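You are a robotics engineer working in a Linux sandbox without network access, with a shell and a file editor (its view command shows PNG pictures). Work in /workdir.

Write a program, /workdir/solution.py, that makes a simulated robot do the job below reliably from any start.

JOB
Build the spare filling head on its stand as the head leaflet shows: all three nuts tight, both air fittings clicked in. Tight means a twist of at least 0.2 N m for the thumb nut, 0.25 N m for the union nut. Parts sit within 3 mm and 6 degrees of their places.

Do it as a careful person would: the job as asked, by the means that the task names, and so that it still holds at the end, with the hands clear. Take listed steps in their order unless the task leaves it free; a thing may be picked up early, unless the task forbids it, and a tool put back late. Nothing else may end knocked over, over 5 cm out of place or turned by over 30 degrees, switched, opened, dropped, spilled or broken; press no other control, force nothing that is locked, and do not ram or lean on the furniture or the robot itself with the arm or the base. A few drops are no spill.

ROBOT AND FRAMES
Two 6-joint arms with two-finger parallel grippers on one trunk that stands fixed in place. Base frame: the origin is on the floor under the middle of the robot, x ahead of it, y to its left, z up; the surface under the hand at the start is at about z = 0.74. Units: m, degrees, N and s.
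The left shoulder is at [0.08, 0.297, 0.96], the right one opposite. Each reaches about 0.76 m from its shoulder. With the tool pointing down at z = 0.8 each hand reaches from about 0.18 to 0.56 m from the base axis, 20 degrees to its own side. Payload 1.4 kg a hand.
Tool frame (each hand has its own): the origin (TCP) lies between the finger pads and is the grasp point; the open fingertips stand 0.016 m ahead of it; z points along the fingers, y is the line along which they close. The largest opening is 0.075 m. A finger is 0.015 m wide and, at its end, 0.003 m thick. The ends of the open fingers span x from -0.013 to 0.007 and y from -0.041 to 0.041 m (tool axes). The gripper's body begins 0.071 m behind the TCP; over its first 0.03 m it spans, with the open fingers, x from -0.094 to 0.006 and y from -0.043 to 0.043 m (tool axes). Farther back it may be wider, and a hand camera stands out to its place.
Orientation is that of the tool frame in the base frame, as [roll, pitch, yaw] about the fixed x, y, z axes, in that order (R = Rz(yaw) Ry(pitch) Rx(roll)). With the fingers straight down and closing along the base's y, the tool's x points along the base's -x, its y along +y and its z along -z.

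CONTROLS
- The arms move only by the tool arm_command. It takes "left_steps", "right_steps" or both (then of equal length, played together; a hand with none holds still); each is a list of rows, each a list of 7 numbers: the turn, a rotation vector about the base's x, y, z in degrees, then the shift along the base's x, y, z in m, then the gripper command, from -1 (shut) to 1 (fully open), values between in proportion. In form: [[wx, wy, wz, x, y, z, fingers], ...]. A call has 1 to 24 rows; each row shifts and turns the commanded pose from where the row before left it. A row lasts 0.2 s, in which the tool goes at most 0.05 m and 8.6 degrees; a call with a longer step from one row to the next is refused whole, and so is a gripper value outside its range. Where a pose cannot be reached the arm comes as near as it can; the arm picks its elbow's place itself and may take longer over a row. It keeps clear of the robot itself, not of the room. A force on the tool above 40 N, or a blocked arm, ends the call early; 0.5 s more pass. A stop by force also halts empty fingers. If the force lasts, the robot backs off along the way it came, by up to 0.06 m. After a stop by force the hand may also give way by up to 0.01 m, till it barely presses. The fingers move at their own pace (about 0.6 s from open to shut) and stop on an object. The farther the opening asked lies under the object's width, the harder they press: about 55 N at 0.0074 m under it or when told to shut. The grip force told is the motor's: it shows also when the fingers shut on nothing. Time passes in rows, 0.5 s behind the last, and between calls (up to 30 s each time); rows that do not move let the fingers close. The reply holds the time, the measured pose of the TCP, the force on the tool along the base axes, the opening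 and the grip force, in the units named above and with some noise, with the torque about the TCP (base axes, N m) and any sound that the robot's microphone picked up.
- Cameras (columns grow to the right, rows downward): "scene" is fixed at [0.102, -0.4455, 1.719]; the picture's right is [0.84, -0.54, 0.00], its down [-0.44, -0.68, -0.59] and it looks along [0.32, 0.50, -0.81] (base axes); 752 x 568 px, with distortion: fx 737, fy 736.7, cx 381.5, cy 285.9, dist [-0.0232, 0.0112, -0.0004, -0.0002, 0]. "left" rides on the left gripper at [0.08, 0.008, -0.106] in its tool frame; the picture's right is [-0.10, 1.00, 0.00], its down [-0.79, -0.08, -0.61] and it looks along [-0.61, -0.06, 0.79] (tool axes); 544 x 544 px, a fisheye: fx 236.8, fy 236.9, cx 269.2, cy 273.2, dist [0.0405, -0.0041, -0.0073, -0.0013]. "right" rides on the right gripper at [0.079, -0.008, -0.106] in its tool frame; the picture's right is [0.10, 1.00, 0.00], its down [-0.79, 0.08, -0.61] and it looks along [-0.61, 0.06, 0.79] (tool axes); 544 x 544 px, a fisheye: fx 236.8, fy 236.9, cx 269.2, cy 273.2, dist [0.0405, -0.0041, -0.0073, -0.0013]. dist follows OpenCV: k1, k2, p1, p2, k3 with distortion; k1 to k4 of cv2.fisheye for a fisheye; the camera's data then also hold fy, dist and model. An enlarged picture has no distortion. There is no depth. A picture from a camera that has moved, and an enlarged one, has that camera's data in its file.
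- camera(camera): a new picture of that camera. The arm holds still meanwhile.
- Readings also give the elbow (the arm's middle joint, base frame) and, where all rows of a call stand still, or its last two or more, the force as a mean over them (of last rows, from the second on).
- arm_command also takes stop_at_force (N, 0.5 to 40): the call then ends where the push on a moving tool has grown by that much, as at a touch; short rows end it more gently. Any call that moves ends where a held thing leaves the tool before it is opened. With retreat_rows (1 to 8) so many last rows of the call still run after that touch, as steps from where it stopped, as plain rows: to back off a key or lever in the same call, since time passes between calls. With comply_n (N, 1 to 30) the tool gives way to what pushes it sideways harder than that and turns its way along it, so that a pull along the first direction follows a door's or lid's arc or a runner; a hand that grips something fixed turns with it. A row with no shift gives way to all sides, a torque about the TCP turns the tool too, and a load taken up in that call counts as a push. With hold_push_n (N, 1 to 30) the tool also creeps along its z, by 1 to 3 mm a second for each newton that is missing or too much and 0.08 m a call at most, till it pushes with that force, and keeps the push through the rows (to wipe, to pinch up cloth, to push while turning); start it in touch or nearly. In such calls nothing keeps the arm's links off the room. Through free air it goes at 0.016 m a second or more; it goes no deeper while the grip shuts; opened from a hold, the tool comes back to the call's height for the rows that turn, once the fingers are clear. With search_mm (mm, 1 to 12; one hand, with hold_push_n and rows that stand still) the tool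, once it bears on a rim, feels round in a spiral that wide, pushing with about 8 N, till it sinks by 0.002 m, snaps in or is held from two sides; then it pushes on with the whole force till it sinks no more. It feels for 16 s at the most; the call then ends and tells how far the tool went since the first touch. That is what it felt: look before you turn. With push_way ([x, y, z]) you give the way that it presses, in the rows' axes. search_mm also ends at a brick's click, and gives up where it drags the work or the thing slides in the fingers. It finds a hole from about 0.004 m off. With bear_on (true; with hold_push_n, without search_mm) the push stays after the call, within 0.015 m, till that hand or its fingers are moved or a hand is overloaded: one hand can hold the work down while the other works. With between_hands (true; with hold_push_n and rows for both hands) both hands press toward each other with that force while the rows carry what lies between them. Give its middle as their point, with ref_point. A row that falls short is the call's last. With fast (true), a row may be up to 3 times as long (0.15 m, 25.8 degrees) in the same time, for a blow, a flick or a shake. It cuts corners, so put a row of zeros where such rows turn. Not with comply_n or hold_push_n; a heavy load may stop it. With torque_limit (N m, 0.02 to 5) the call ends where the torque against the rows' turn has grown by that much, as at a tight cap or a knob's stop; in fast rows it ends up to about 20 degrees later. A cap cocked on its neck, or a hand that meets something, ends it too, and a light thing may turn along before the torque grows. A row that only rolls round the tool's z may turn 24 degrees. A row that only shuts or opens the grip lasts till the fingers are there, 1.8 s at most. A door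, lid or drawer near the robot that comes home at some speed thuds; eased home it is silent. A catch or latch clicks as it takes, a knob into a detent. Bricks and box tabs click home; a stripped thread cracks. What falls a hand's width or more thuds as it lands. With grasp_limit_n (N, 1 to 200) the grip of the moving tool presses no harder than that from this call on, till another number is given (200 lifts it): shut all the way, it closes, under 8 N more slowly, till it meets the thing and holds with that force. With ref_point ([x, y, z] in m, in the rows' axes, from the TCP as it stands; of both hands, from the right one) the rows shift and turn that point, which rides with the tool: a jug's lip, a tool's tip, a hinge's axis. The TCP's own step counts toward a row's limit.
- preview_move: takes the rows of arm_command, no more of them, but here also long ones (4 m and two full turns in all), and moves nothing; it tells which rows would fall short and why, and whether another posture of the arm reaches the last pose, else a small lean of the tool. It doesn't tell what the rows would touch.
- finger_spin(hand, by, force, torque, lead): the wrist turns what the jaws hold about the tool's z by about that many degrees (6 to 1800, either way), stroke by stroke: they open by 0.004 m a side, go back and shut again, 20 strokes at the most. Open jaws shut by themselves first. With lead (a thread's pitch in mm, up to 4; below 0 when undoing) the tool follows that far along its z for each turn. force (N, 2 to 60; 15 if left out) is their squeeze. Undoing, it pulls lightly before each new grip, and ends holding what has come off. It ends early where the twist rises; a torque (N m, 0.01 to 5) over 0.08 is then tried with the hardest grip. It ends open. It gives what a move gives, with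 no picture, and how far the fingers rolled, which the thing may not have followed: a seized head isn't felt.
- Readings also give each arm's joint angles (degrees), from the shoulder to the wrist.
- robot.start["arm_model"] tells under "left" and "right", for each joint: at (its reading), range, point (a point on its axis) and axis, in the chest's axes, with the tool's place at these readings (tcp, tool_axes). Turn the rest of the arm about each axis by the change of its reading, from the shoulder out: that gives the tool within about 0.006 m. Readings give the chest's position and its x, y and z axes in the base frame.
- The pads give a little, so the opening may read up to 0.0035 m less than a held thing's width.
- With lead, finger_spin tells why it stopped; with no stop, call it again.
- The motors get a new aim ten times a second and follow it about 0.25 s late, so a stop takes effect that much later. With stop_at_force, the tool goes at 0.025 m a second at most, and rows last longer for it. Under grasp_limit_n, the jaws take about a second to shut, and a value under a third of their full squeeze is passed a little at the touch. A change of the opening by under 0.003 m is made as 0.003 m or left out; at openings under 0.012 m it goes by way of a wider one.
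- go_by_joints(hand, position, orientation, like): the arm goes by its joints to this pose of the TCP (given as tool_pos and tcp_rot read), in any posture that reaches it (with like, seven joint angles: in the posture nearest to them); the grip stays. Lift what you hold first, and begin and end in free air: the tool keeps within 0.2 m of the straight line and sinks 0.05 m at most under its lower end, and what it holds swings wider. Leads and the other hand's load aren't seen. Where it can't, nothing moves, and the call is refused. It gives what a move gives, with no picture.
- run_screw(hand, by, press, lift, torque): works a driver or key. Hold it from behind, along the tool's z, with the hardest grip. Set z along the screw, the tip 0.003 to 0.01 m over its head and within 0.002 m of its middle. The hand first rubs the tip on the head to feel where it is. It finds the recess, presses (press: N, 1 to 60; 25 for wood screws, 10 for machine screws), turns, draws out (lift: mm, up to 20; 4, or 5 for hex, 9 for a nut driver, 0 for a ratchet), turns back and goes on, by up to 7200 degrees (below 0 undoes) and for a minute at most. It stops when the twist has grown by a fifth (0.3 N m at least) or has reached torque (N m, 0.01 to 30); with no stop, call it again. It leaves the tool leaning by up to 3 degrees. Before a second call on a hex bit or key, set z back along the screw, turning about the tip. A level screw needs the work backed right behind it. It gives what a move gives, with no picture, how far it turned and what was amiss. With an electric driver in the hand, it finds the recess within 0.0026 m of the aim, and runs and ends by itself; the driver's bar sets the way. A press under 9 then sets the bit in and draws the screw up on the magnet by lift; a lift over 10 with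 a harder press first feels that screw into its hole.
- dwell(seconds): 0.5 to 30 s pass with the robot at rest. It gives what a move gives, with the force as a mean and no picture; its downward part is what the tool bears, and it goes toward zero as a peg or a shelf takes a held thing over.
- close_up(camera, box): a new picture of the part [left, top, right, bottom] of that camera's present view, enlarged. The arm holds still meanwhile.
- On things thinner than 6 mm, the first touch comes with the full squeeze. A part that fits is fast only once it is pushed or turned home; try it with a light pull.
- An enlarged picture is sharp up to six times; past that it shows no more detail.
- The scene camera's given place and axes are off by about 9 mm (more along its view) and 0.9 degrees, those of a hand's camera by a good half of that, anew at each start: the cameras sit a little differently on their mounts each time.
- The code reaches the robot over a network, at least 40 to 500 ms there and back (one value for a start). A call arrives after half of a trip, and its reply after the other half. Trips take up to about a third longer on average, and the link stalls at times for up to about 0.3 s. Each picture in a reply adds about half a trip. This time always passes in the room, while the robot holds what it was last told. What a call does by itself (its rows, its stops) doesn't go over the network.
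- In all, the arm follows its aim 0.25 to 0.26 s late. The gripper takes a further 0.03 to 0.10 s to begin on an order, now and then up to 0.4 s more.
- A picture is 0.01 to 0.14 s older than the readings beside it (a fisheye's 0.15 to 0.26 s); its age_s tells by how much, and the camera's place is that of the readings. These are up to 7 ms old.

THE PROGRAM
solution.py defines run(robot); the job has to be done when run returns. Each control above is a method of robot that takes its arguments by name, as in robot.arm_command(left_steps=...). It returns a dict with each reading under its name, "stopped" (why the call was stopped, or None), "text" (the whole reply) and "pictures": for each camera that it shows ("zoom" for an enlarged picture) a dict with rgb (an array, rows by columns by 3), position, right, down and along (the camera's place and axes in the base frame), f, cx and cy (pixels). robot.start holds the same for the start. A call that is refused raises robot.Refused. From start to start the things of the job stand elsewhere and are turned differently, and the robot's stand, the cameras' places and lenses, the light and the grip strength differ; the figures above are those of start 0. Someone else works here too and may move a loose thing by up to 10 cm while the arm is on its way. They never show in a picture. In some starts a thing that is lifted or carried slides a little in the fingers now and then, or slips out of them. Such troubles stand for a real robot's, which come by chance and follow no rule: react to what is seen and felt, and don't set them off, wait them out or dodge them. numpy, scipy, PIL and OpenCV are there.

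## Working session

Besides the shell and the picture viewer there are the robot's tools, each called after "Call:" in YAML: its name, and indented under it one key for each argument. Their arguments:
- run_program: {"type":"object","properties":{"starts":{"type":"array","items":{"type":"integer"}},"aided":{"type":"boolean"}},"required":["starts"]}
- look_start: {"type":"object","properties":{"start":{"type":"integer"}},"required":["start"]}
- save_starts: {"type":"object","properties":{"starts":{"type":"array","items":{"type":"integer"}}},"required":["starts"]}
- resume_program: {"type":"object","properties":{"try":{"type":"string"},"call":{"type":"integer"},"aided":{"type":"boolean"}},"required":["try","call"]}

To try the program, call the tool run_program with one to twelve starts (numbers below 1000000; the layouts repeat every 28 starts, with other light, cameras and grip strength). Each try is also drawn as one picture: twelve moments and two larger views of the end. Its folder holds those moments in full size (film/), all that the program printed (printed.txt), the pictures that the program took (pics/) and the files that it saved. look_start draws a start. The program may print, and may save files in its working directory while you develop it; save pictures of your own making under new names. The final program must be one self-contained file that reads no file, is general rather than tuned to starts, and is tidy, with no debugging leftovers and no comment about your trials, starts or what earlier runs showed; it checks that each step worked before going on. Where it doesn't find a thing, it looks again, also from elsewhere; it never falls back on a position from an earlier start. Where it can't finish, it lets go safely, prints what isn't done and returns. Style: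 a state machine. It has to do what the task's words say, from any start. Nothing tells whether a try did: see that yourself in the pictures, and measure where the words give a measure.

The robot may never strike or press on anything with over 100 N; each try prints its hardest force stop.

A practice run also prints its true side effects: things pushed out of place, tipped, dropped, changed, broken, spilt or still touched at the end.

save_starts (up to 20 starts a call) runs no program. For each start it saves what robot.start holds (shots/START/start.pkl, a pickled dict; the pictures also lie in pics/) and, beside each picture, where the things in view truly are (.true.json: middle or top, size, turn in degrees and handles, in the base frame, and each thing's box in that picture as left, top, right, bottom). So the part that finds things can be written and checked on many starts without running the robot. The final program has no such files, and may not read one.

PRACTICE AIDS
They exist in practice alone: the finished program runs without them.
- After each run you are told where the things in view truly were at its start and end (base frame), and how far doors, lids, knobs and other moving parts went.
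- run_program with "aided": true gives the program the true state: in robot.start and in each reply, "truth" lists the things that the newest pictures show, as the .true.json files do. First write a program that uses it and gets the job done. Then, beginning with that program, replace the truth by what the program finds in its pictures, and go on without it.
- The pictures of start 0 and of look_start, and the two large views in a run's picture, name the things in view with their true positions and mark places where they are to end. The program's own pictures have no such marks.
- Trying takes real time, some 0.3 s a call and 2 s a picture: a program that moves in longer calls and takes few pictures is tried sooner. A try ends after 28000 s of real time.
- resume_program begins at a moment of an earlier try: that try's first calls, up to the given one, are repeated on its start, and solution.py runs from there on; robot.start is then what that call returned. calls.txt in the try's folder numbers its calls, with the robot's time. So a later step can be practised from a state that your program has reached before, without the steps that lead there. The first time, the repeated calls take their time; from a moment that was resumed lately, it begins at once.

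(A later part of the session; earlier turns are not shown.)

```bash
cd /workdir; mkdir -p src; cat > src/a_geom.py <<'EOF'
import math
import itertools

import cv2
import numpy as np
from scipy import ndimage
from scipy.spatial.transform import Rotation

MM = 0.001
DEG = math.pi / 180
EX, EY, EZ = np.eye(3)
HANDS = ("left", "right")


# --------------------------------------------------------------------------
# Poses (4 x 4 matrices)
# --------------------------------------------------------------------------

def unit(v):
    v = np.asarray(v, float)
    return v / np.maximum(np.linalg.norm(v, axis=-1, keepdims=True), 1e-12)


def norm(v):
    return float(np.linalg.norm(v))


def wrap(angle, period=2 * math.pi):
    return (angle + period / 2) % period - period / 2


def rot(vector):
    return cv2.Rodrigues(np.asarray(vector, float))[0]


def rotvec(matrix):
    return Rotation.from_matrix(matrix).as_rotvec()


def pose(position=(0, 0, 0), rotation=None):
    T = np.eye(4)
    T[:3, 3] = position
    if rotation is not None:
        T[:3, :3] = rotation
    return T


def inv(T):
    return pose(-T[:3, :3].T @ T[:3, 3], T[:3, :3].T)


def apply(T, points):
    return np.asarray(points) @ T[:3, :3].T + T[:3, 3]


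def shifted(T, vector):
    return pose(T[:3, 3] + vector, T[:3, :3])


def turned(T, vector, about):
    R = rot(vector)
    return pose(about + R @ (T[:3, 3] - about), R @ T[:3, :3])


def between(A, B, share):
    turn = rotvec(B[:3, :3] @ A[:3, :3].T)
    return pose(A[:3, 3] + share * (B[:3, 3] - A[:3, 3]), rot(share * turn) @ A[:3, :3])


def gap(A, B):
    """Shift and turn, in base axes, that lead from pose A to pose B."""
    return B[:3, 3] - A[:3, 3], rotvec(B[:3, :3] @ A[:3, :3].T)


def swing(a, b):
    """The smallest turn, as a rotation vector, that lays direction a on b."""
    axis = np.cross(a, b)
    if norm(axis) < 1e-9:
        axis = np.cross(a, EX if abs(a[0]) < 0.9 else EY) * 1e-9
    return unit(axis) * math.atan2(norm(axis), np.dot(a, b))


def heading(angle):
    return np.array([math.cos(angle), math.sin(angle), 0.0])


def other(hand):
    return HANDS[1 - HANDS.index(hand)]


# --------------------------------------------------------------------------
# Arm kinematics
# --------------------------------------------------------------------------

class Chain:
    """Closed-form kinematics of one arm.

    The angles are swivel, shoulder, elbow, wrist pitch, wrist yaw and roll,
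    in radians; all are zero with the upper arm upright and the tool ahead.
    """
    SHOULDER, UPPER, FORE = 0.020, 0.264, (0.245, 0.060)
    WRIST, HAND, OFF_AXIS = 0.074, 0.1663, 0.044
    TOOL = np.array([[0.0, 0, 1], [0, 1, 0], [-1, 0, 0]])
    MOTORS = [0, 1, 3, 4, 5, 6]
    MIDDLE = np.array([0, 0, 90, 0, 90, 0])

    def __init__(self, start, hand):
        model = start["arm_model"][hand]
        side = -1 if hand == "left" else 1
        self.sign = np.array([side, 1, 1, 1, -side, side])
        self.foot = np.array([*model["point"][0][:2], round(start["chest position"][2], 2)])
        ends = self.angles(np.array(model["range"]).T)
        self.low, self.high = ends.min(0), ends.max(0)

    def angles(self, reading):
        return (np.asarray(reading)[..., self.MOTORS] - self.MIDDLE) * self.sign * DEG

    def links(self, q):
        """Tool pose, a point on each joint's axis, and the axes."""
        R1 = rot(EZ * q[0])
        R2 = R1 @ rot(EY * q[1])
        R3 = R2 @ rot(EY * q[2])
        R4 = R3 @ rot(EY * q[3])
        R5 = R4 @ rot(EZ * q[4])
        R = R5 @ rot(EX * q[5]) @ self.TOOL
        shoulder = self.foot + R1[:, 0] * self.SHOULDER
        elbow = shoulder + R2[:, 2] * self.UPPER
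        pitch = elbow + R3[:, 0] * self.FORE[0] + R3[:, 2] * self.FORE[1]
        wrist = pitch + R4[:, 0] * self.WRIST
        tcp = wrist + R[:, 2] * self.HAND + R[:, 0] * self.OFF_AXIS
        points = np.array([self.foot, shoulder, elbow, pitch, wrist, wrist])
        axes = np.array([EZ, R1[:, 1], R1[:, 1], R1[:, 1], R4[:, 2], R5[:, 0]])
        return pose(tcp, R), points, axes

    def tool(self, q):
        return self.links(q)[0]

    def jacobian(self, q):
        T, points, axes = self.links(q)
        return np.vstack([np.cross(axes, T[:3, 3] - points).T, axes.T])

    def solve(self, T):
        """Angles for one pose or a stack of poses, and the room left to the joints' ends."""
        T = np.asarray(T)
        x, y, z, p = (T[..., :3, i] for i in range(4))
        w = p - z * self.HAND - x * self.OFF_AXIS - self.foot
        swivel = np.arctan2(w[..., 1], w[..., 0])
        c, s = np.cos(swivel), np.sin(swivel)
        yaw = np.arcsin(np.clip(c * z[..., 1] - s * z[..., 0], -1, 1))
        slope = np.arctan2(-z[..., 2], c * z[..., 0] + s * z[..., 1])
        up = np.stack([c * np.sin(slope), s * np.sin(slope), np.cos(slope)], -1)
        roll = np.arctan2((y * up).sum(-1), -(x * up).sum(-1))
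        out = np.hypot(w[..., 0], w[..., 1]) - self.SHOULDER - self.WRIST * np.cos(slope)
        rise = w[..., 2] + self.WRIST * np.sin(slope)
        fore = math.hypot(*self.FORE)
        cosine = (out ** 2 + rise ** 2 - self.UPPER ** 2 - fore ** 2) / (2 * self.UPPER * fore)
        bend = np.arccos(np.clip(cosine, -1, 1))
        shoulder = np.arctan2(out, rise) - np.arctan2(fore * np.sin(bend), self.UPPER + fore * np.cos(bend))
        elbow = bend - math.atan2(*self.FORE)
        q = np.stack([swivel, shoulder, elbow, slope - shoulder - elbow, yaw, roll], -1)
        room = np.minimum(q - self.low, self.high - q).min(-1)
        return q, np.minimum(room, bend - 15 * DEG) - np.maximum(cosine - 1, 0)
EOF
cat > dev/t.py <<'EOF'
import sys,pickle; sys.path.insert(0,'src')
from a_geom import *
np.set_printoptions(precision=3,suppress=True,linewidth=200)
for s in (0,3):
  d=pickle.load(open(f'shots/{s}/start.pkl','rb'))
  for h in HANDS:
    c=Chain(d,h); q=c.angles(d[h+'_joint angles'])
    T=pose(d[h+'_tool_pos'],Rotation.from_euler('xyz',d[h+'_tcp_rot'],degrees=True).as_matrix())
    print(gap(c.tool(q),T),(c.solve(T)[0]-q)/DEG,c.low/DEG,c.high/DEG)
c=Chain(d,'left')
print('max radial reach from J1 axis by tilt (rows) and TCP height (cols), best over azimuth; margin 4deg')
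zs=[0.75,0.8,0.85,0.88,0.92,0.95,0.98,1.02]
print(zs)
for tilt in (-45,-30,0,10,20,30,40,50,60):
    o=[]
    for z in zs:
        best=(0,0);b0=0
        for az in range(0,181,10):
            R=rot(EZ*az*DEG)@rot(EY*(180-tilt)*DEG)
            rs=np.arange(0.1,0.8,0.005)
            Ts=np.array([pose([0.06+r,0.3,z],R) for r in rs])
            ok=c.solve(Ts)[1]>4*DEG
            if ok.any():
                if rs[ok].max()>best[0]: best=(rs[ok].max(),az)
                if az==0: b0=rs[ok].max()
        o.append(f'{b0:.3f}/{best[0]:.3f}@{best[1]:3d}')
    print(tilt,' '.join(o))
EOF
python3 dev/t.py
cat src/a_geom.py > solution.py; cat >> solution.py <<'EOF'
import pickle
def run(robot):
    s=robot.start; h='left'; c=Chain(s,h)
    rd=lambda r: pose(r[h+'_tool_pos'],Rotation.from_euler('xyz',r[h+'_tcp_rot'],degrees=True).as_matrix())
    cmd=rd(s); log=[]
    def go(qs,tag,**kw):
        nonlocal cmd
        rows=[]
        for q in qs:
            T=c.tool(q); d,w=gap(cmd,T); cmd=T
            if norm(d)<1e-7 and norm(w)<1e-7: d=w=np.zeros(3)
            rows.append([*(w/DEG),*d,1])
        r=robot.arm_command(left_steps=np.array(rows).tolist(),**kw)
        log.append((tag,np.array(qs),{k:v for k,v in r.items() if k!='text'}))
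    q0=c.solve(cmd)[0]
    q1=c.solve(pose([0.48,0.1,0.95],rot(EZ*-25*DEG)@rot(EY*155*DEG)))[0]
    go([q0+(q1-q0)*t for t in np.linspace(0,1,13)[1:]],'go')
    for i in range(3): go([q1],'still')
    for j in range(6):
        st=0.2*DEG if j<4 else 0.3*DEG
        for k in list(range(1,11))+list(range(9,-11,-1))+list(range(-9,1)):
            q=q1.copy(); q[j]+=st*k
            go([q],f'j{j}')
    pickle.dump(log,open('log.pkl','wb'))
EOF
```

```text
(array([ 0., -0., -0.]), array([-0.002, -0.001, -0.   ])) [ 0.024  0.029 -0.018 -0.084 -0.076  0.023] [-173.  -88.  -88.  -88.  -88. -118.] [148. 118.  85.  88.  88. 118.]
(array([-0., -0.,  0.]), array([-0.001, -0.001, -0.   ])) [ 0.004 -0.058 -0.003  0.006 -0.049  0.015] [-148.  -88.  -88.  -88.  -88. -118.] [173. 118.  85.  88.  88. 118.]
(array([ 0., -0.,  0.]), array([-0.001, -0.002,  0.   ])) [-0.052 -0.017 -0.055 -0.057  0.026 -0.056] [-173.  -88.  -88.  -88.  -88. -118.] [148. 118.  85.  88.  88. 118.]
(array([ 0., -0.,  0.]), array([ 0.   , -0.002, -0.002])) [-0.045 -0.061  0.024 -0.043 -0.069  0.049] [-148.  -88.  -88.  -88.  -88. -118.] [173. 118.  85.  88.  88. 118.]
max radial reach from J1 axis by tilt (rows) and TCP height (cols), best over azimuth; margin 4deg
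[0.75, 0.8, 0.85, 0.88, 0.92, 0.95, 0.98, 1.02]
-45 0.270/0.605@120 0.245/0.605@120 0.210/0.605@120 0.175/0.600@120 0.100/0.590@120 0.000/0.585@120 0.000/0.570@120 0.000/0.555@120
-30 0.345/0.590@120 0.325/0.590@120 0.295/0.585@120 0.265/0.575@120 0.200/0.565@120 0.000/0.555@120 0.000/0.540@120 0.000/0.515@120
0 0.480/0.540@110 0.475/0.535@110 0.465/0.525@110 0.455/0.515@110 0.430/0.485@110 0.400/0.455@110 0.360/0.415@110 0.000/0.000@  0
10 0.525/0.525@  0 0.520/0.520@  0 0.505/0.510@ 50 0.500/0.500@  0 0.480/0.485@ 40 0.470/0.470@  0 0.440/0.440@  0 0.390/0.390@  0
20 0.565/0.565@  0 0.560/0.560@  0 0.550/0.550@  0 0.540/0.540@  0 0.525/0.525@  0 0.510/0.510@  0 0.495/0.495@  0 0.470/0.470@  0
30 0.610/0.610@  0 0.605/0.605@  0 0.595/0.595@  0 0.585/0.585@  0 0.570/0.570@  0 0.560/0.560@  0 0.545/0.545@  0 0.520/0.520@  0
40 0.645/0.645@  0 0.645/0.645@  0 0.635/0.635@  0 0.630/0.630@  0 0.615/0.615@  0 0.605/0.605@  0 0.590/0.590@  0 0.570/0.570@  0
50 0.680/0.680@  0 0.680/0.680@  0 0.675/0.675@  0 0.670/0.670@  0 0.660/0.660@  0 0.650/0.650@  0 0.640/0.640@  0 0.620/0.620@  0
60 0.710/0.710@  0 0.715/0.715@  0 0.710/0.710@  0 0.705/0.705@  0 0.700/0.700@  0 0.690/0.690@  0 0.680/0.680@  0 0.665/0.665@  0
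```

Call:
run_program:
  starts: [0,1]
  aided: true

```text
start 0: the program ran to its end; ended at 190 s after 244 calls; force stops 0; side effects: none; picture: runs/004_start0/film.png
truly, at the start (base frame, m): drip dish middle [0.557, -0.096, 0.749], turned 171.0 degrees; buffer middle [0.402, 0.273, 0.746], turned -84.0 degrees; buffer middle [0.493, 0.273, 0.746], turned 1.0 degrees; carrier plate middle [0.313, 0.089, 0.748], turned -92.0 degrees; valve body middle [0.429, -0.318, 0.779], turned 57.0 degrees; nozzle liner middle [0.53, 0.497, 0.791], turned -167.0 degrees; valve stem middle [0.285, 0.477, 0.789], turned -171.0 degrees; valve spring middle [0.448, -0.021, 0.753], turned -109.0 degrees; valve gasket middle [0.355, -0.17, 0.75], turned -90.0 degrees; air cylinder middle [0.547, -0.222, 0.764], turned 103.0 degrees; cap gripper middle [0.585, 0.17, 0.78], turned -110.0 degrees; photo eye middle [0.382, 0.212, 0.763], turned -123.0 degrees; thumb nut middle [0.42, 0.085, 0.75], turned -170.0 degrees; thumb nut middle [0.436, 0.173, 0.75], turned -118.0 degrees; union nut middle [0.621, -0.345, 0.757], turned -31.0 degrees; blue air fitting middle [0.431, 0.22, 0.748], turned -166.0 degrees
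truly, at the end (base frame, m): drip dish middle [0.557, -0.096, 0.749], turned 171.0 degrees; buffer middle [0.402, 0.273, 0.746], turned -84.0 degrees; buffer middle [0.493, 0.273, 0.746], turned 1.0 degrees; carrier plate middle [0.313, 0.089, 0.748], turned -92.0 degrees; valve body middle [0.429, -0.318, 0.779], turned 57.0 degrees; nozzle liner middle [0.53, 0.497, 0.791], turned -167.0 degrees; valve stem middle [0.285, 0.477, 0.789], turned -171.0 degrees; valve spring middle [0.448, -0.021, 0.753], turned -109.0 degrees; valve gasket middle [0.355, -0.17, 0.75], turned -90.0 degrees; air cylinder middle [0.547, -0.222, 0.764], turned 103.0 degrees; cap gripper middle [0.585, 0.17, 0.78], turned -110.0 degrees; photo eye middle [0.382, 0.212, 0.763], turned -123.0 degrees; thumb nut middle [0.42, 0.085, 0.75], turned -170.0 degrees; thumb nut middle [0.436, 0.173, 0.75], turned -118.0 degrees; union nut middle [0.621, -0.345, 0.757], turned -31.0 degrees; blue air fitting middle [0.431, 0.22, 0.748], turned -166.0 degrees

start 1: the program ran to its end; ended at 199 s after 244 calls; force stops 0; side effects: none; picture: runs/004_start1/film.png
truly, at the start (base frame, m): drip dish middle [0.667, -0.241, 0.749], turned -132.0 degrees; buffer middle [0.386, 0.291, 0.746], turned 138.0 degrees; buffer middle [0.527, 0.132, 0.746], turned 126.0 degrees; carrier plate middle [0.3, 0.138, 0.748], turned -93.0 degrees; valve body middle [0.511, -0.062, 0.779], turned -102.0 degrees; nozzle liner middle [0.258, 0.449, 0.791], turned 55.0 degrees; valve stem middle [0.253, 0.376, 0.789], turned -173.0 degrees; valve spring middle [0.268, -0.035, 0.753], turned 121.0 degrees; valve gasket middle [0.31, -0.167, 0.75], turned -88.0 degrees; air cylinder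 middle [0.39, 0.113, 0.764], turned -76.0 degrees; cap gripper middle [0.531, 0.259, 0.78], turned 31.0 degrees; photo eye middle [0.283, 0.33, 0.763], turned -100.0 degrees; thumb nut middle [0.532, 0.05, 0.75], turned -142.0 degrees; thumb nut middle [0.377, -0.138, 0.75], turned 52.0 degrees; union nut middle [0.382, -0.029, 0.757], turned 1.0 degrees; blue air fitting middle [0.459, 0.196, 0.756], turned 5.0 degrees
truly, at the end (base frame, m): drip dish middle [0.667, -0.241, 0.749], turned -132.0 degrees; buffer middle [0.386, 0.291, 0.746], turned 138.0 degrees; buffer middle [0.527, 0.132, 0.746], turned 126.0 degrees; carrier plate middle [0.3, 0.138, 0.748], turned -93.0 degrees; valve body middle [0.511, -0.062, 0.779], turned -102.0 degrees; nozzle liner middle [0.258, 0.449, 0.791], turned 55.0 degrees; valve stem middle [0.253, 0.376, 0.789], turned -173.0 degrees; valve spring middle [0.268, -0.035, 0.753], turned 121.0 degrees; valve gasket middle [0.31, -0.167, 0.75], turned -88.0 degrees; air cylinder middle [0.39, 0.113, 0.764], turned -76.0 degrees; cap gripper middle [0.531, 0.259, 0.78], turned 31.0 degrees; photo eye middle [0.283, 0.33, 0.763], turned -100.0 degrees; thumb nut middle [0.532, 0.05, 0.75], turned -142.0 degrees; thumb nut middle [0.377, -0.138, 0.75], turned 52.0 degrees; union nut middle [0.382, -0.029, 0.757], turned 1.0 degrees; blue air fitting middle [0.459, 0.196, 0.756], turned 5.0 degrees
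```

```bash
cd /workdir; ls -l --time-style=full-iso runs/00[45]*/{solution.py,log.pkl,film.png}; python3 -c "import matplotlib; print(matplotlib.__version__)"
```

```text
-rw-r--r-- 1 agent agent 1230813 1970-01-01 00:00:00.000000000 +0000 runs/004_start0/film.png
-rw-r--r-- 1 agent agent  833289 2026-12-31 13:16:43.668680921 +0000 runs/004_start0/log.pkl
-rw-r--r-- 1 agent agent    6531 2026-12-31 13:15:06.776124750 +0000 runs/004_start0/solution.py
-rw-r--r-- 1 agent agent 1164248 1970-01-01 00:00:00.000000000 +0000 runs/004_start1/film.png
-rw-r--r-- 1 agent agent  833289 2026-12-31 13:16:46.456681038 +0000 runs/004_start1/log.pkl
-rw-r--r-- 1 agent agent    6531 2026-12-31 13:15:07.367017882 +0000 runs/004_start1/solution.pyTraceback (most recent call last):
  File "<string>", line 1, in <module>
    import matplotlib; print(matplotlib.__version__)
    ^^^^^^^^^^^^^^^^^
ModuleNotFoundError: No module named 'matplotlib'
```

```bash
cd /workdir; cat > dev/plot.py <<'EOF'
import numpy as np, cv2
COL=[(200,0,0),(0,140,0),(0,0,220),(200,120,0),(150,0,150),(0,150,150),(90,90,90)]
def panel(series,title='',w=420,h=260,line=True):
    im=np.full((h,w,3),255,np.uint8)
    xs=np.concatenate([np.asarray(s[0],float) for s in series]);ys=np.concatenate([np.asarray(s[1],float) for s in series])
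    x0,x1,y0,y1=xs.min(),xs.max()+1e-9,ys.min(),ys.max()+1e-9
    f=lambda x,y:(int(45+(x-x0)/(x1-x0)*(w-55)),int(h-20-(y-y0)/(y1-y0)*(h-40)))
    for t in np.linspace(0,1,5):
        y=y0+t*(y1-y0);x=x0+t*(x1-x0)
        cv2.line(im,f(x0,y),f(x1,y),(225,)*3);cv2.putText(im,f'{y:.3g}',(0,f(x0,y)[1]+4),0,0.36,(0,0,0))
        cv2.line(im,f(x,y0),f(x,y1),(225,)*3);cv2.putText(im,f'{x:.3g}',(f(x,y0)[0]-16,h-5),0,0.36,(0,0,0))
    for k,s in enumerate(series):
        P=[f(x,y) for x,y in zip(s[0],s[1])]
        if line: cv2.polylines(im,[np.array(P)],False,COL[k%7],1,cv2.LINE_AA)
        for p in P: cv2.circle(im,p,1 if line else 2,COL[k%7],-1)
    cv2.putText(im,title,(50,13),0,0.45,(0,0,0))
    return im
def grid(ims,cols,path=None):
    h=max(i.shape[0] for i in ims);w=max(i.shape[1] for i in ims)
    rows=(len(ims)+cols-1)//cols
    out=np.zeros((rows*h,cols*w,3),np.uint8)
    for k,i in enumerate(ims):
        if i.ndim==2: i=np.dstack([i]*3)
        out[k//cols*h:k//cols*h+i.shape[0],k%cols*w:k%cols*w+i.shape[1]]=i
    if path: cv2.imwrite(path,out[...,::-1])
    return out
EOF
cat > dev/t.py <<'EOF'
import sys,pickle; sys.path[:0]=['src','dev']
from a_geom import *; from plot import *
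np.set_printoptions(precision=2,suppress=True,linewidth=200)
d=pickle.load(open(f'shots/0/start.pkl','rb'));h='left';c=Chain(d,h)
ims=[]
for s in (0,1):
    log=pickle.load(open(f'runs/004_start{s}/log.pkl','rb'))
    qc=np.array([l[1][-1] for l in log]);qm=np.array([c.angles(l[2][h+'_joint angles']) for l in log])
    tau=np.array([c.jacobian(q).T@np.r_[l[2][h+'_wrist_force'],l[2][h+'_moment']] for q,l in zip(qm,log)])
    n=np.arange(len(log))
    for j in range(6):
        ims.append(panel([(n,(qc[:,j]-qc[0,j])/DEG),(n,(qm[:,j]-qc[0,j])/DEG),(n,-tau[:,j])],f's{s} j{j} cmd red, meas green, tau blue',w=600,h=230))
grid([ims[i//2+6*(i%2)] for i in range(12)],2,'dev/p.png')
EOF
python3 dev/t.py
```

```text
(no output)
```

View /workdir/dev/p.png

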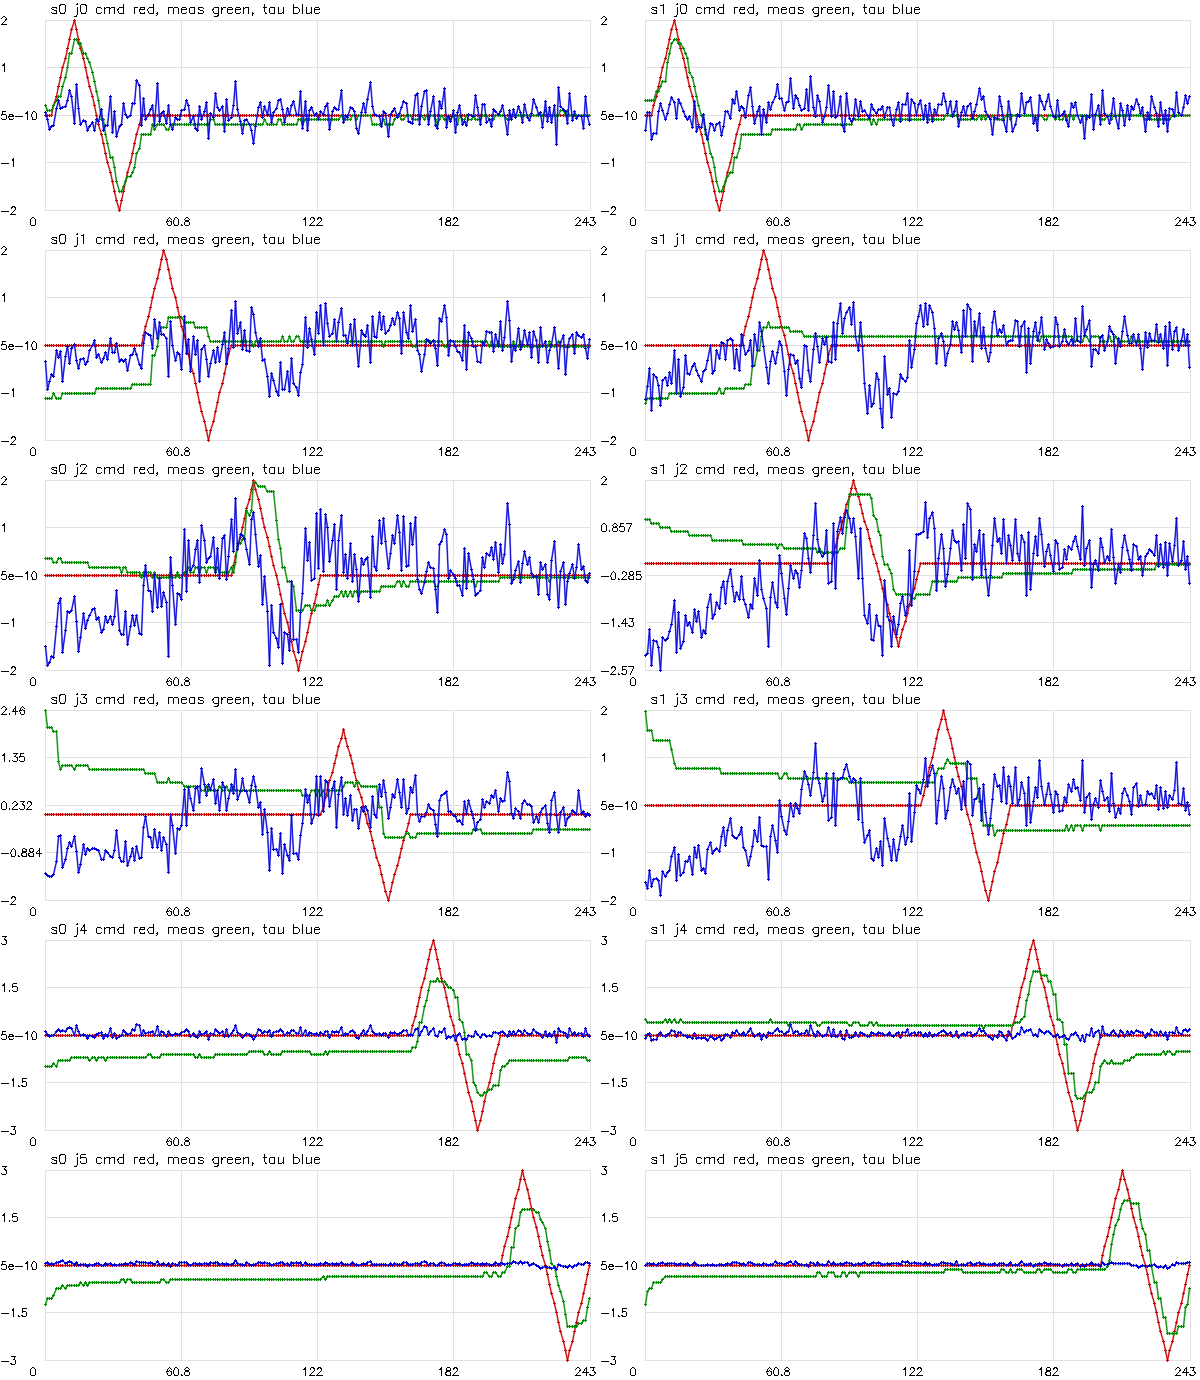

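```bash
cd /workdir; cat src/a_geom.py > solution.py; cat >> solution.py <<'EOF'
import pickle
def run(robot):
    s=robot.start; log=[]; rng=np.random.default_rng(1)
    C={h:Chain(s,h) for h in HANDS}
    rd=lambda r,h: pose(r[h+'_tool_pos'],Rotation.from_euler('xyz',r[h+'_tcp_rot'],degrees=True).as_matrix())
    cmd={h:rd(s,h) for h in HANDS}; last=s
    def go(h,qs,tag,g=1,**kw):
        nonlocal last
        rows=[]
        for q in qs:
            T=C[h].tool(q); d,w=gap(cmd[h],T); cmd[h]=T
            if norm(d)<1e-7 and norm(w)<1e-7: d=w=np.zeros(3)
            rows.append([*(w/DEG),*d,g])
        for i in range(0,len(rows),24):
            last=robot.arm_command(**{h+'_steps':np.array(rows[i:i+24]).tolist()},**kw)
            if last['stopped']: print('STOP',tag,last['stopped'])
        log.append((tag,h,np.array(qs),{k:v for k,v in last.items() if k not in('text','truth')}))
    def move(h,q1,tag='go'):
        q0=C[h].solve(cmd[h])[0]
        n=int(np.abs(q1-q0).sum()/(6*DEG))+2
        n=max(n,int(np.abs(q1-q0)[:3].max()/(3.5*DEG))+2)
        go(h,[q0+(q1-q0)*t for t in np.linspace(0,1,n+1)[1:]]+[q1]*2,tag)
    def pic(cam,box=None,tag='pic'):
        r=robot.camera(camera=cam) if box is None else robot.close_up(camera=cam,box=[int(b) for b in box])
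        p=list(r['pictures'].values())[0]
        log.append((tag,cam,p,{k:v for k,v in last.items() if k not in('text','truth','pictures')}))
    for h in HANDS:
        move(h,np.array([0,-65,55,75,0,0])*DEG)
    pic('scene',tag='survey')
    for y in (0,126,252,378):
        for x in (0,167,334,500):
            pic('scene',[x,y,x+252,y+190],'survey')
    for h in HANDS:
        for g in (1,0.33,-0.33,-1,1):
            q=C[h].solve(cmd[h])[0]; go(h,[q]*4,'grip',g)
            pic(h,tag='fing')
    plate=[t for t in s['truth'] if t['name']=='carrier plate'][0]['centre']
    stand=np.array([plate[0]+0.2,plate[1],0.78])
    for h in HANDS:
        c=C[h]; sg=1 if h=='left' else -1
        move(h,c.solve(pose([0.3,0.25*sg,1.0],rot(EY*170*DEG)))[0])
        n=0
        while n<(30 if h=='left' else 16):
            p=np.array([rng.uniform(0.28,0.55),rng.uniform(-0.05,0.45)*sg,rng.uniform(0.92,1.06)])
            T=pose(p,rot(EZ*rng.uniform(-90,90)*DEG)@rot(EY*(180-rng.uniform(-15,40))*DEG)@rot(EX*rng.uniform(-10,10)*DEG))
            q,room=c.solve(T)
            cam=apply(T,[0.08,0,-0.106]); al=T[:3,:3]@[-0.61,0,0.79]; dn=T[:3,:3]@[-0.79,0,-0.61]
            d=unit(stand-cam)
            if room<6*DEG or d@al<0.75 or d@dn>0.1: continue
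            n+=1
            move(h,q)
            if h=='left':
                band=np.array([0.5,2.0,-1.3,1.5,1.3,1.3])*DEG
                kind=n%3
                if kind==0: env=np.r_[0.8,np.linspace(1.7,0.4,21),0,0]*(-1)**np.arange(24)
                if kind==1: env=np.r_[0.8,np.linspace(1.7,0.4,10),0,0]*(-1)**np.arange(13)
                if kind==2: env=np.r_[np.repeat(np.linspace(1.3,0.4,11)*(-1)**np.arange(11),2),0,0]
                go(h,[q+band*e for e in env],f'dither{kind}')
            pic(h,tag='cal')
        move(h,c.solve(pose([0.3,0.25*sg,1.0],rot(EY*170*DEG)))[0])
        move(h,np.array([0,-65,55,75,0,0])*DEG)
    pickle.dump(log,open('log.pkl','wb'))
EOF
cat > dev/t.py <<'EOF'
import sys,pickle,glob; sys.path[:0]=['src','dev']
from a_geom import *; from plot import *
np.set_printoptions(precision=2,suppress=True,linewidth=200)
d=pickle.load(open(f'shots/0/start.pkl','rb'));h='left';c=Chain(d,h)
for f in sorted(glob.glob('runs/005*/log.pkl')):
    log=pickle.load(open(f,'rb'))
    for tag in ('go','dither0','dither1','dither2'):
        L=[l for l in log if l[0]==tag and l[1]==h]
        e=np.array([c.angles(l[3][h+'_joint angles'])-l[2][-1] for l in L])/DEG
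        p=np.array([l[3][h+'_tool_pos']-c.tool(l[2][-1])[:3,3] for l in L])*1000
        print(f,tag,'mean',e.mean(0),'sd',e.std(0),'pos',p.mean(0),p.std(0))
EOF
```

```text
(no output)
```

Call:
run_program:
  starts: [0,1,2,3]
  aided: true

```text
start 0: the program crashed; ended at 67 s after 56 calls; force stops 0; side effects: none; picture: runs/005_start0/film.png
truly, at the start (base frame, m): drip dish middle [0.557, -0.096, 0.749], turned 171.0 degrees; buffer middle [0.402, 0.273, 0.746], turned -84.0 degrees; buffer middle [0.493, 0.273, 0.746], turned 1.0 degrees; carrier plate middle [0.313, 0.089, 0.748], turned -92.0 degrees; valve body middle [0.429, -0.318, 0.779], turned 57.0 degrees; nozzle liner middle [0.53, 0.497, 0.791], turned -167.0 degrees; valve stem middle [0.285, 0.477, 0.789], turned -171.0 degrees; valve spring middle [0.448, -0.021, 0.753], turned -109.0 degrees; valve gasket middle [0.355, -0.17, 0.75], turned -90.0 degrees; air cylinder middle [0.547, -0.222, 0.764], turned 103.0 degrees; cap gripper middle [0.585, 0.17, 0.78], turned -110.0 degrees; photo eye middle [0.382, 0.212, 0.763], turned -123.0 degrees; thumb nut middle [0.42, 0.085, 0.75], turned -170.0 degrees; thumb nut middle [0.436, 0.173, 0.75], turned -118.0 degrees; union nut middle [0.621, -0.345, 0.757], turned -31.0 degrees; blue air fitting middle [0.431, 0.22, 0.748], turned -166.0 degrees
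truly, at the end (base frame, m): drip dish middle [0.557, -0.096, 0.749], turned 171.0 degrees; buffer middle [0.402, 0.273, 0.746], turned -84.0 degrees; buffer middle [0.493, 0.273, 0.746], turned 1.0 degrees; carrier plate middle [0.313, 0.089, 0.748], turned -92.0 degrees; valve body middle [0.429, -0.318, 0.779], turned 57.0 degrees; nozzle liner middle [0.53, 0.497, 0.791], turned -167.0 degrees; valve stem middle [0.285, 0.477, 0.789], turned -171.0 degrees; valve spring middle [0.448, -0.021, 0.753], turned -109.0 degrees; valve gasket middle [0.355, -0.17, 0.75], turned -90.0 degrees; air cylinder middle [0.547, -0.222, 0.764], turned 103.0 degrees; cap gripper middle [0.585, 0.17, 0.78], turned -110.0 degrees; photo eye middle [0.382, 0.212, 0.763], turned -123.0 degrees; thumb nut middle [0.42, 0.085, 0.75], turned -170.0 degrees; thumb nut middle [0.436, 0.173, 0.75], turned -118.0 degrees; union nut middle [0.621, -0.345, 0.757], turned -31.0 degrees; blue air fitting middle [0.431, 0.22, 0.748], turned -166.0 degrees
Traceback (most recent call last):
  File "solution.py", line 220, in run
    go(h,[q+band*e for e in env],f'dither{kind}')
    ~~^^^^^^^^^^^^^^^^^^^^^^^^^^^^^^^^^^^^^^^^^^^
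  File "solution.py", line 177, in go
    last=robot.arm_command(**{h+'_steps':np.array(rows[i:i+24]).tolist()},**kw)
Refused: row 3 steps farther than a row can; nothing moved

start 1: the program crashed; ended at 76 s after 56 calls; force stops 0; side effects: none; picture: runs/005_start1/film.png
truly, at the start (base frame, m): drip dish middle [0.667, -0.241, 0.749], turned -132.0 degrees; buffer middle [0.386, 0.291, 0.746], turned 138.0 degrees; buffer middle [0.527, 0.132, 0.746], turned 126.0 degrees; carrier plate middle [0.3, 0.138, 0.748], turned -93.0 degrees; valve body middle [0.511, -0.062, 0.779], turned -102.0 degrees; nozzle liner middle [0.258, 0.449, 0.791], turned 55.0 degrees; valve stem middle [0.253, 0.376, 0.789], turned -173.0 degrees; valve spring middle [0.268, -0.035, 0.753], turned 121.0 degrees; valve gasket middle [0.31, -0.167, 0.75], turned -88.0 degrees; air cylinder middle [0.39, 0.113, 0.764], turned -76.0 degrees; cap gripper middle [0.531, 0.259, 0.78], turned 31.0 degrees; photo eye middle [0.283, 0.33, 0.763], turned -100.0 degrees; thumb nut middle [0.532, 0.05, 0.75], turned -142.0 degrees; thumb nut middle [0.377, -0.138, 0.75], turned 52.0 degrees; union nut middle [0.382, -0.029, 0.757], turned 1.0 degrees; blue air fitting middle [0.459, 0.196, 0.756], turned 5.0 degrees
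truly, at the end (base frame, m): drip dish middle [0.667, -0.241, 0.749], turned -132.0 degrees; buffer middle [0.386, 0.291, 0.746], turned 138.0 degrees; buffer middle [0.527, 0.132, 0.746], turned 126.0 degrees; carrier plate middle [0.3, 0.138, 0.748], turned -93.0 degrees; valve body middle [0.511, -0.062, 0.779], turned -102.0 degrees; nozzle liner middle [0.258, 0.449, 0.791], turned 55.0 degrees; valve stem middle [0.253, 0.376, 0.789], turned -173.0 degrees; valve spring middle [0.268, -0.035, 0.753], turned 121.0 degrees; valve gasket middle [0.31, -0.167, 0.75], turned -88.0 degrees; air cylinder middle [0.39, 0.113, 0.764], turned -76.0 degrees; cap gripper middle [0.531, 0.259, 0.78], turned 31.0 degrees; photo eye middle [0.283, 0.33, 0.763], turned -100.0 degrees; thumb nut middle [0.532, 0.05, 0.75], turned -142.0 degrees; thumb nut middle [0.377, -0.138, 0.75], turned 52.0 degrees; union nut middle [0.382, -0.029, 0.757], turned 1.0 degrees; blue air fitting middle [0.459, 0.196, 0.756], turned 5.0 degrees
Traceback (most recent call last):
  File "solution.py", line 220, in run
    go(h,[q+band*e for e in env],f'dither{kind}')
    ~~^^^^^^^^^^^^^^^^^^^^^^^^^^^^^^^^^^^^^^^^^^^
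  File "solution.py", line 177, in go
    last=robot.arm_command(**{h+'_steps':np.array(rows[i:i+24]).tolist()},**kw)
Refused: row 3 steps farther than a row can; nothing moved

start 2: the program crashed; ended at 66 s after 56 calls; force stops 0; side effects: none; picture: runs/005_start2/film.png
truly, at the start (base frame, m): drip dish middle [0.419, -0.406, 0.749], turned -159.0 degrees; buffer middle [0.6, 0.143, 0.746], turned 97.0 degrees; buffer middle [0.399, -0.139, 0.746], turned -122.0 degrees; carrier plate middle [0.329, 0.033, 0.748], turned -78.0 degrees; valve body middle [0.584, -0.139, 0.779], turned -78.0 degrees; nozzle liner middle [0.445, 0.402, 0.791], turned 59.0 degrees; valve stem middle [0.294, 0.248, 0.789], turned 38.0 degrees; valve spring middle [0.59, -0.442, 0.753], turned 133.0 degrees; valve gasket middle [0.352, -0.274, 0.75], turned -94.0 degrees; air cylinder middle [0.497, -0.167, 0.764], turned -99.0 degrees; cap gripper middle [0.445, 0.132, 0.78], turned 78.0 degrees; photo eye middle [0.585, 0.202, 0.763], turned -89.0 degrees; thumb nut middle [0.445, -0.01, 0.75], turned -74.0 degrees; thumb nut middle [0.421, -0.261, 0.75], turned -76.0 degrees; union nut middle [0.6, -0.263, 0.757], turned 153.0 degrees; blue air fitting middle [0.508, 0.0, 0.756], turned 0.0 degrees
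truly, at the end (base frame, m): drip dish middle [0.419, -0.406, 0.749], turned -159.0 degrees; buffer middle [0.6, 0.143, 0.746], turned 97.0 degrees; buffer middle [0.399, -0.139, 0.746], turned -122.0 degrees; carrier plate middle [0.329, 0.033, 0.748], turned -78.0 degrees; valve body middle [0.584, -0.139, 0.779], turned -78.0 degrees; nozzle liner middle [0.445, 0.402, 0.791], turned 59.0 degrees; valve stem middle [0.294, 0.248, 0.789], turned 38.0 degrees; valve spring middle [0.59, -0.442, 0.753], turned 133.0 degrees; valve gasket middle [0.352, -0.274, 0.75], turned -94.0 degrees; air cylinder middle [0.497, -0.167, 0.764], turned -99.0 degrees; cap gripper middle [0.445, 0.132, 0.78], turned 78.0 degrees; photo eye middle [0.585, 0.202, 0.763], turned -89.0 degrees; thumb nut middle [0.445, -0.01, 0.75], turned -74.0 degrees; thumb nut middle [0.421, -0.261, 0.75], turned -76.0 degrees; union nut middle [0.6, -0.263, 0.757], turned 153.0 degrees; blue air fitting middle [0.508, 0.0, 0.756], turned 0.0 degrees
STOP go stopped in row 20 (left hand): the arm was blocked (forearm on something outside); the commanded pose is now the measured one
Traceback (most recent call last):
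  File "solution.py", line 220, in run
    go(h,[q+band*e for e in env],f'dither{kind}')
    ~~^^^^^^^^^^^^^^^^^^^^^^^^^^^^^^^^^^^^^^^^^^^
  File "solution.py", line 177, in go
    last=robot.arm_command(**{h+'_steps':np.array(rows[i:i+24]).tolist()},**kw)
Refused: row 3 steps farther than a row can; nothing moved

start 3: the program crashed; ended at 88 s after 56 calls; force stops 0; side effects: none; picture: runs/005_start3/film.png
truly, at the start (base frame, m): drip dish middle [0.406, -0.171, 0.749], turned 102.0 degrees; buffer middle [0.382, 0.273, 0.746], turned 81.0 degrees; buffer middle [0.351, -0.083, 0.746], turned 70.0 degrees; carrier plate middle [0.247, 0.159, 0.748], turned -89.0 degrees; valve body middle [0.541, -0.265, 0.779], turned 11.0 degrees; nozzle liner middle [0.645, 0.401, 0.791], turned -176.0 degrees; valve stem middle [0.567, 0.078, 0.789], turned -77.0 degrees; valve spring middle [0.385, 0.0, 0.753], turned -174.0 degrees; valve gasket middle [0.305, -0.17, 0.75], turned -90.0 degrees; air cylinder middle [0.543, -0.085, 0.764], turned 99.0 degrees; cap gripper middle [0.528, 0.287, 0.78], turned 114.0 degrees; photo eye middle [0.326, 0.266, 0.763], turned -176.0 degrees; thumb nut middle [0.546, 0.168, 0.75], turned -167.0 degrees; thumb nut middle [0.41, -0.282, 0.75], turned -107.0 degrees; union nut middle [0.451, -0.063, 0.757], turned -82.0 degrees; blue air fitting middle [0.369, 0.076, 0.748], turned -21.0 degrees
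truly, at the end (base frame, m): drip dish middle [0.406, -0.171, 0.749], turned 102.0 degrees; buffer middle [0.382, 0.273, 0.746], turned 81.0 degrees; buffer middle [0.351, -0.083, 0.746], turned 70.0 degrees; carrier plate middle [0.247, 0.159, 0.748], turned -89.0 degrees; valve body middle [0.541, -0.265, 0.779], turned 11.0 degrees; nozzle liner middle [0.645, 0.401, 0.791], turned -176.0 degrees; valve stem middle [0.567, 0.078, 0.789], turned -77.0 degrees; valve spring middle [0.385, 0.0, 0.753], turned -174.0 degrees; valve gasket middle [0.305, -0.17, 0.75], turned -90.0 degrees; air cylinder middle [0.543, -0.085, 0.764], turned 99.0 degrees; cap gripper middle [0.528, 0.287, 0.78], turned 114.0 degrees; photo eye middle [0.326, 0.266, 0.763], turned -176.0 degrees; thumb nut middle [0.546, 0.168, 0.75], turned -167.0 degrees; thumb nut middle [0.41, -0.282, 0.75], turned -107.0 degrees; union nut middle [0.451, -0.063, 0.757], turned -82.0 degrees; blue air fitting middle [0.369, 0.076, 0.748], turned -21.0 degrees
Traceback (most recent call last):
  File "solution.py", line 220, in run
    go(h,[q+band*e for e in env],f'dither{kind}')
    ~~^^^^^^^^^^^^^^^^^^^^^^^^^^^^^^^^^^^^^^^^^^^
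  File "solution.py", line 177, in go
    last=robot.arm_command(**{h+'_steps':np.array(rows[i:i+24]).tolist()},**kw)
Refused: row 3 steps farther than a row can; nothing moved
```

```bash
cd /workdir; ls -l --time-style=full-iso runs/005*/{solution.py,log.pkl}; python3 dev/t.py
```

```text
-rw-r--r-- 1 agent agent 8647 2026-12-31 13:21:33.445647307 +0000 runs/005_start0/solution.py
-rw-r--r-- 1 agent agent 8647 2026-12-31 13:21:33.560713239 +0000 runs/005_start1/solution.py
-rw-r--r-- 1 agent agent 8647 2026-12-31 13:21:33.859772273 +0000 runs/005_start2/solution.py
-rw-r--r-- 1 agent agent 8647 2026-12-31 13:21:33.745936752 +0000 runs/005_start3/solution.pyls: cannot access 'runs/005*/log.pkl': No such file or directory
```

```bash
cd /workdir; head -5 runs/005_start2/calls.txt; tail -8 runs/005_start2/calls.txt; python3 - <<'EOF'
import sys; sys.path[:0]=['dev']
from plot import *; from PIL import Image
ims=[np.array(Image.open(f'runs/005_start{s}/pics/001_scene.png').convert('RGB')) for s in range(4)]
grid(ims,2,'dev/p.png')
EOF
```

```text
1 5.4 s arm_command
2 6.7 s arm_command
3 12.1 s arm_command
4 12.9 s arm_command
5 13.0 s camera
48 52.9 s arm_command
49 58.3 s arm_command
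50 58.4 s camera
51 63.0 s arm_command
52 63.8 s arm_command
53 63.9 s camera
54 64.8 s arm_command
55 65.7 s arm_commandTraceback (most recent call last):
  File "<stdin>", line 3, in <module>
    fp = builtins.open(filename, "rb")
FileNotFoundError: [Errno 2] No such file or directory: 'runs/005_start0/pics/001_scene.png'
```

View /workdir/runs/005_start2/film.png

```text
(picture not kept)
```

View /workdir/dev/p.png

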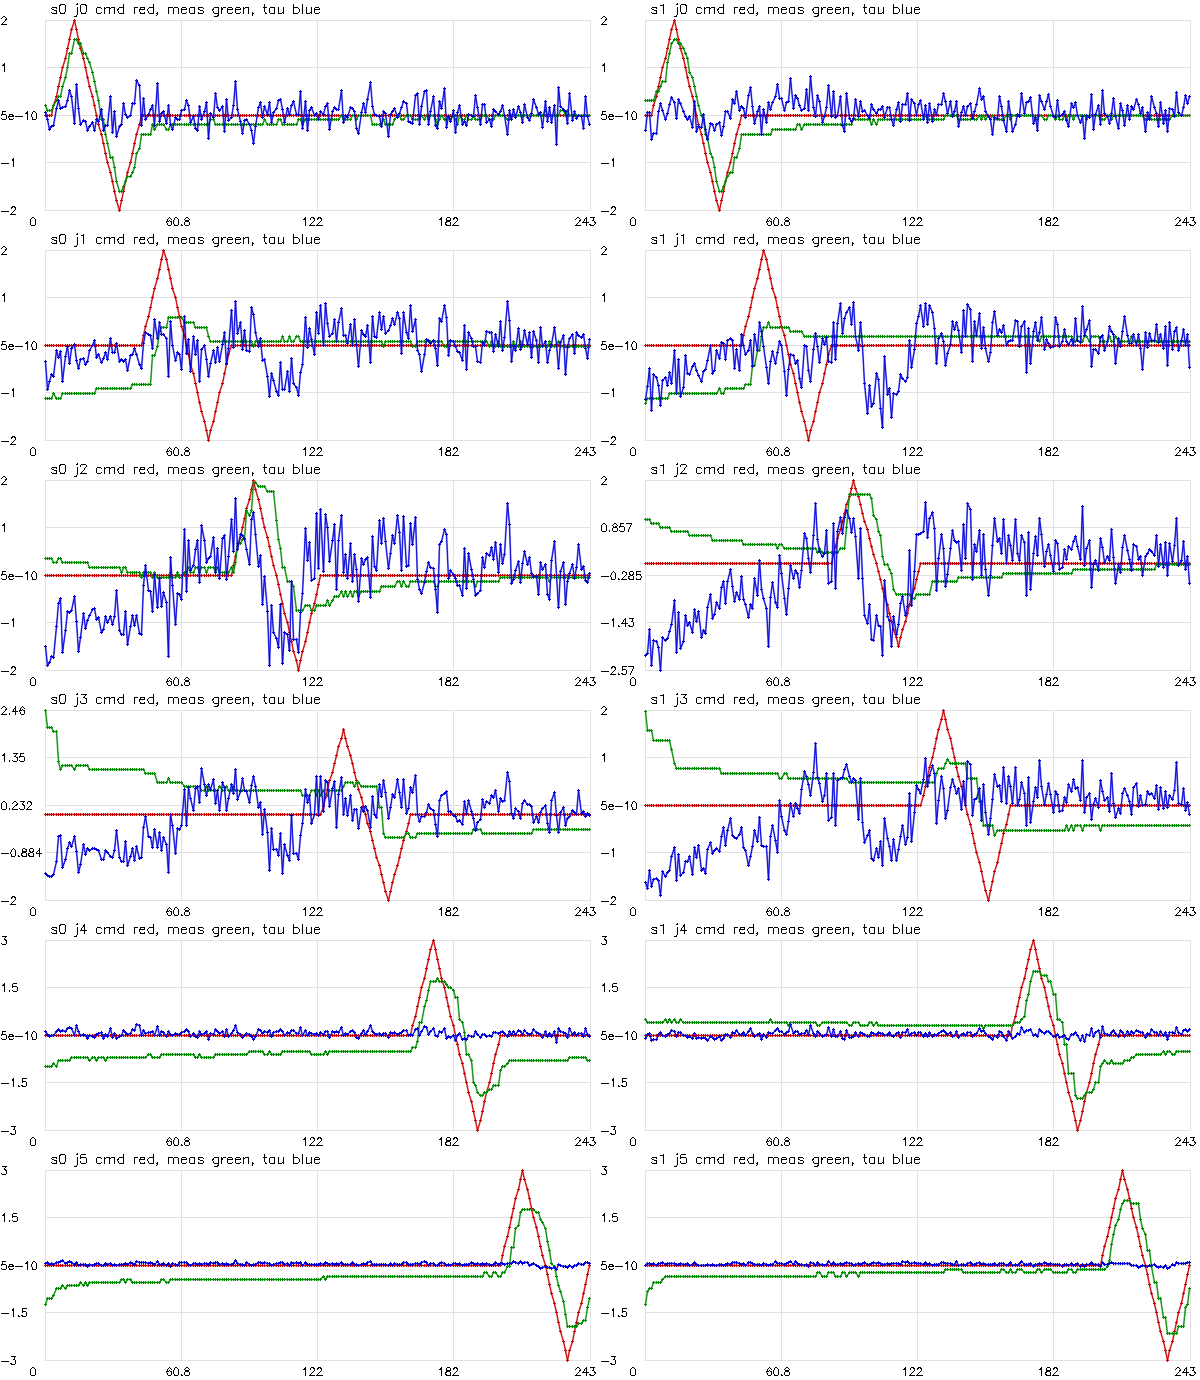

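```bash
cd /workdir; sed -i 's/band=np.array(\[0.5,2.0,-1.3,1.5,1.3,1.3\])/band=np.array([0.5,2.0,-1.3,-1.5,-1.3,1.3])/; s/rng.uniform(-0.05,0.45)\*sg/rng.uniform(-0.05,0.3 if sg>0 else 0.4)*sg/' solution.py; sed -i "s/go(h,\[q+band\*e for e in env\],f'dither{kind}')/go(h,[q+band*e for e in env],f'dither{kind}',fast=True)/" solution.py; sed -i 's/005/006/' dev/t.py; rm -rf runs/005*
```

```text
(no output)
```

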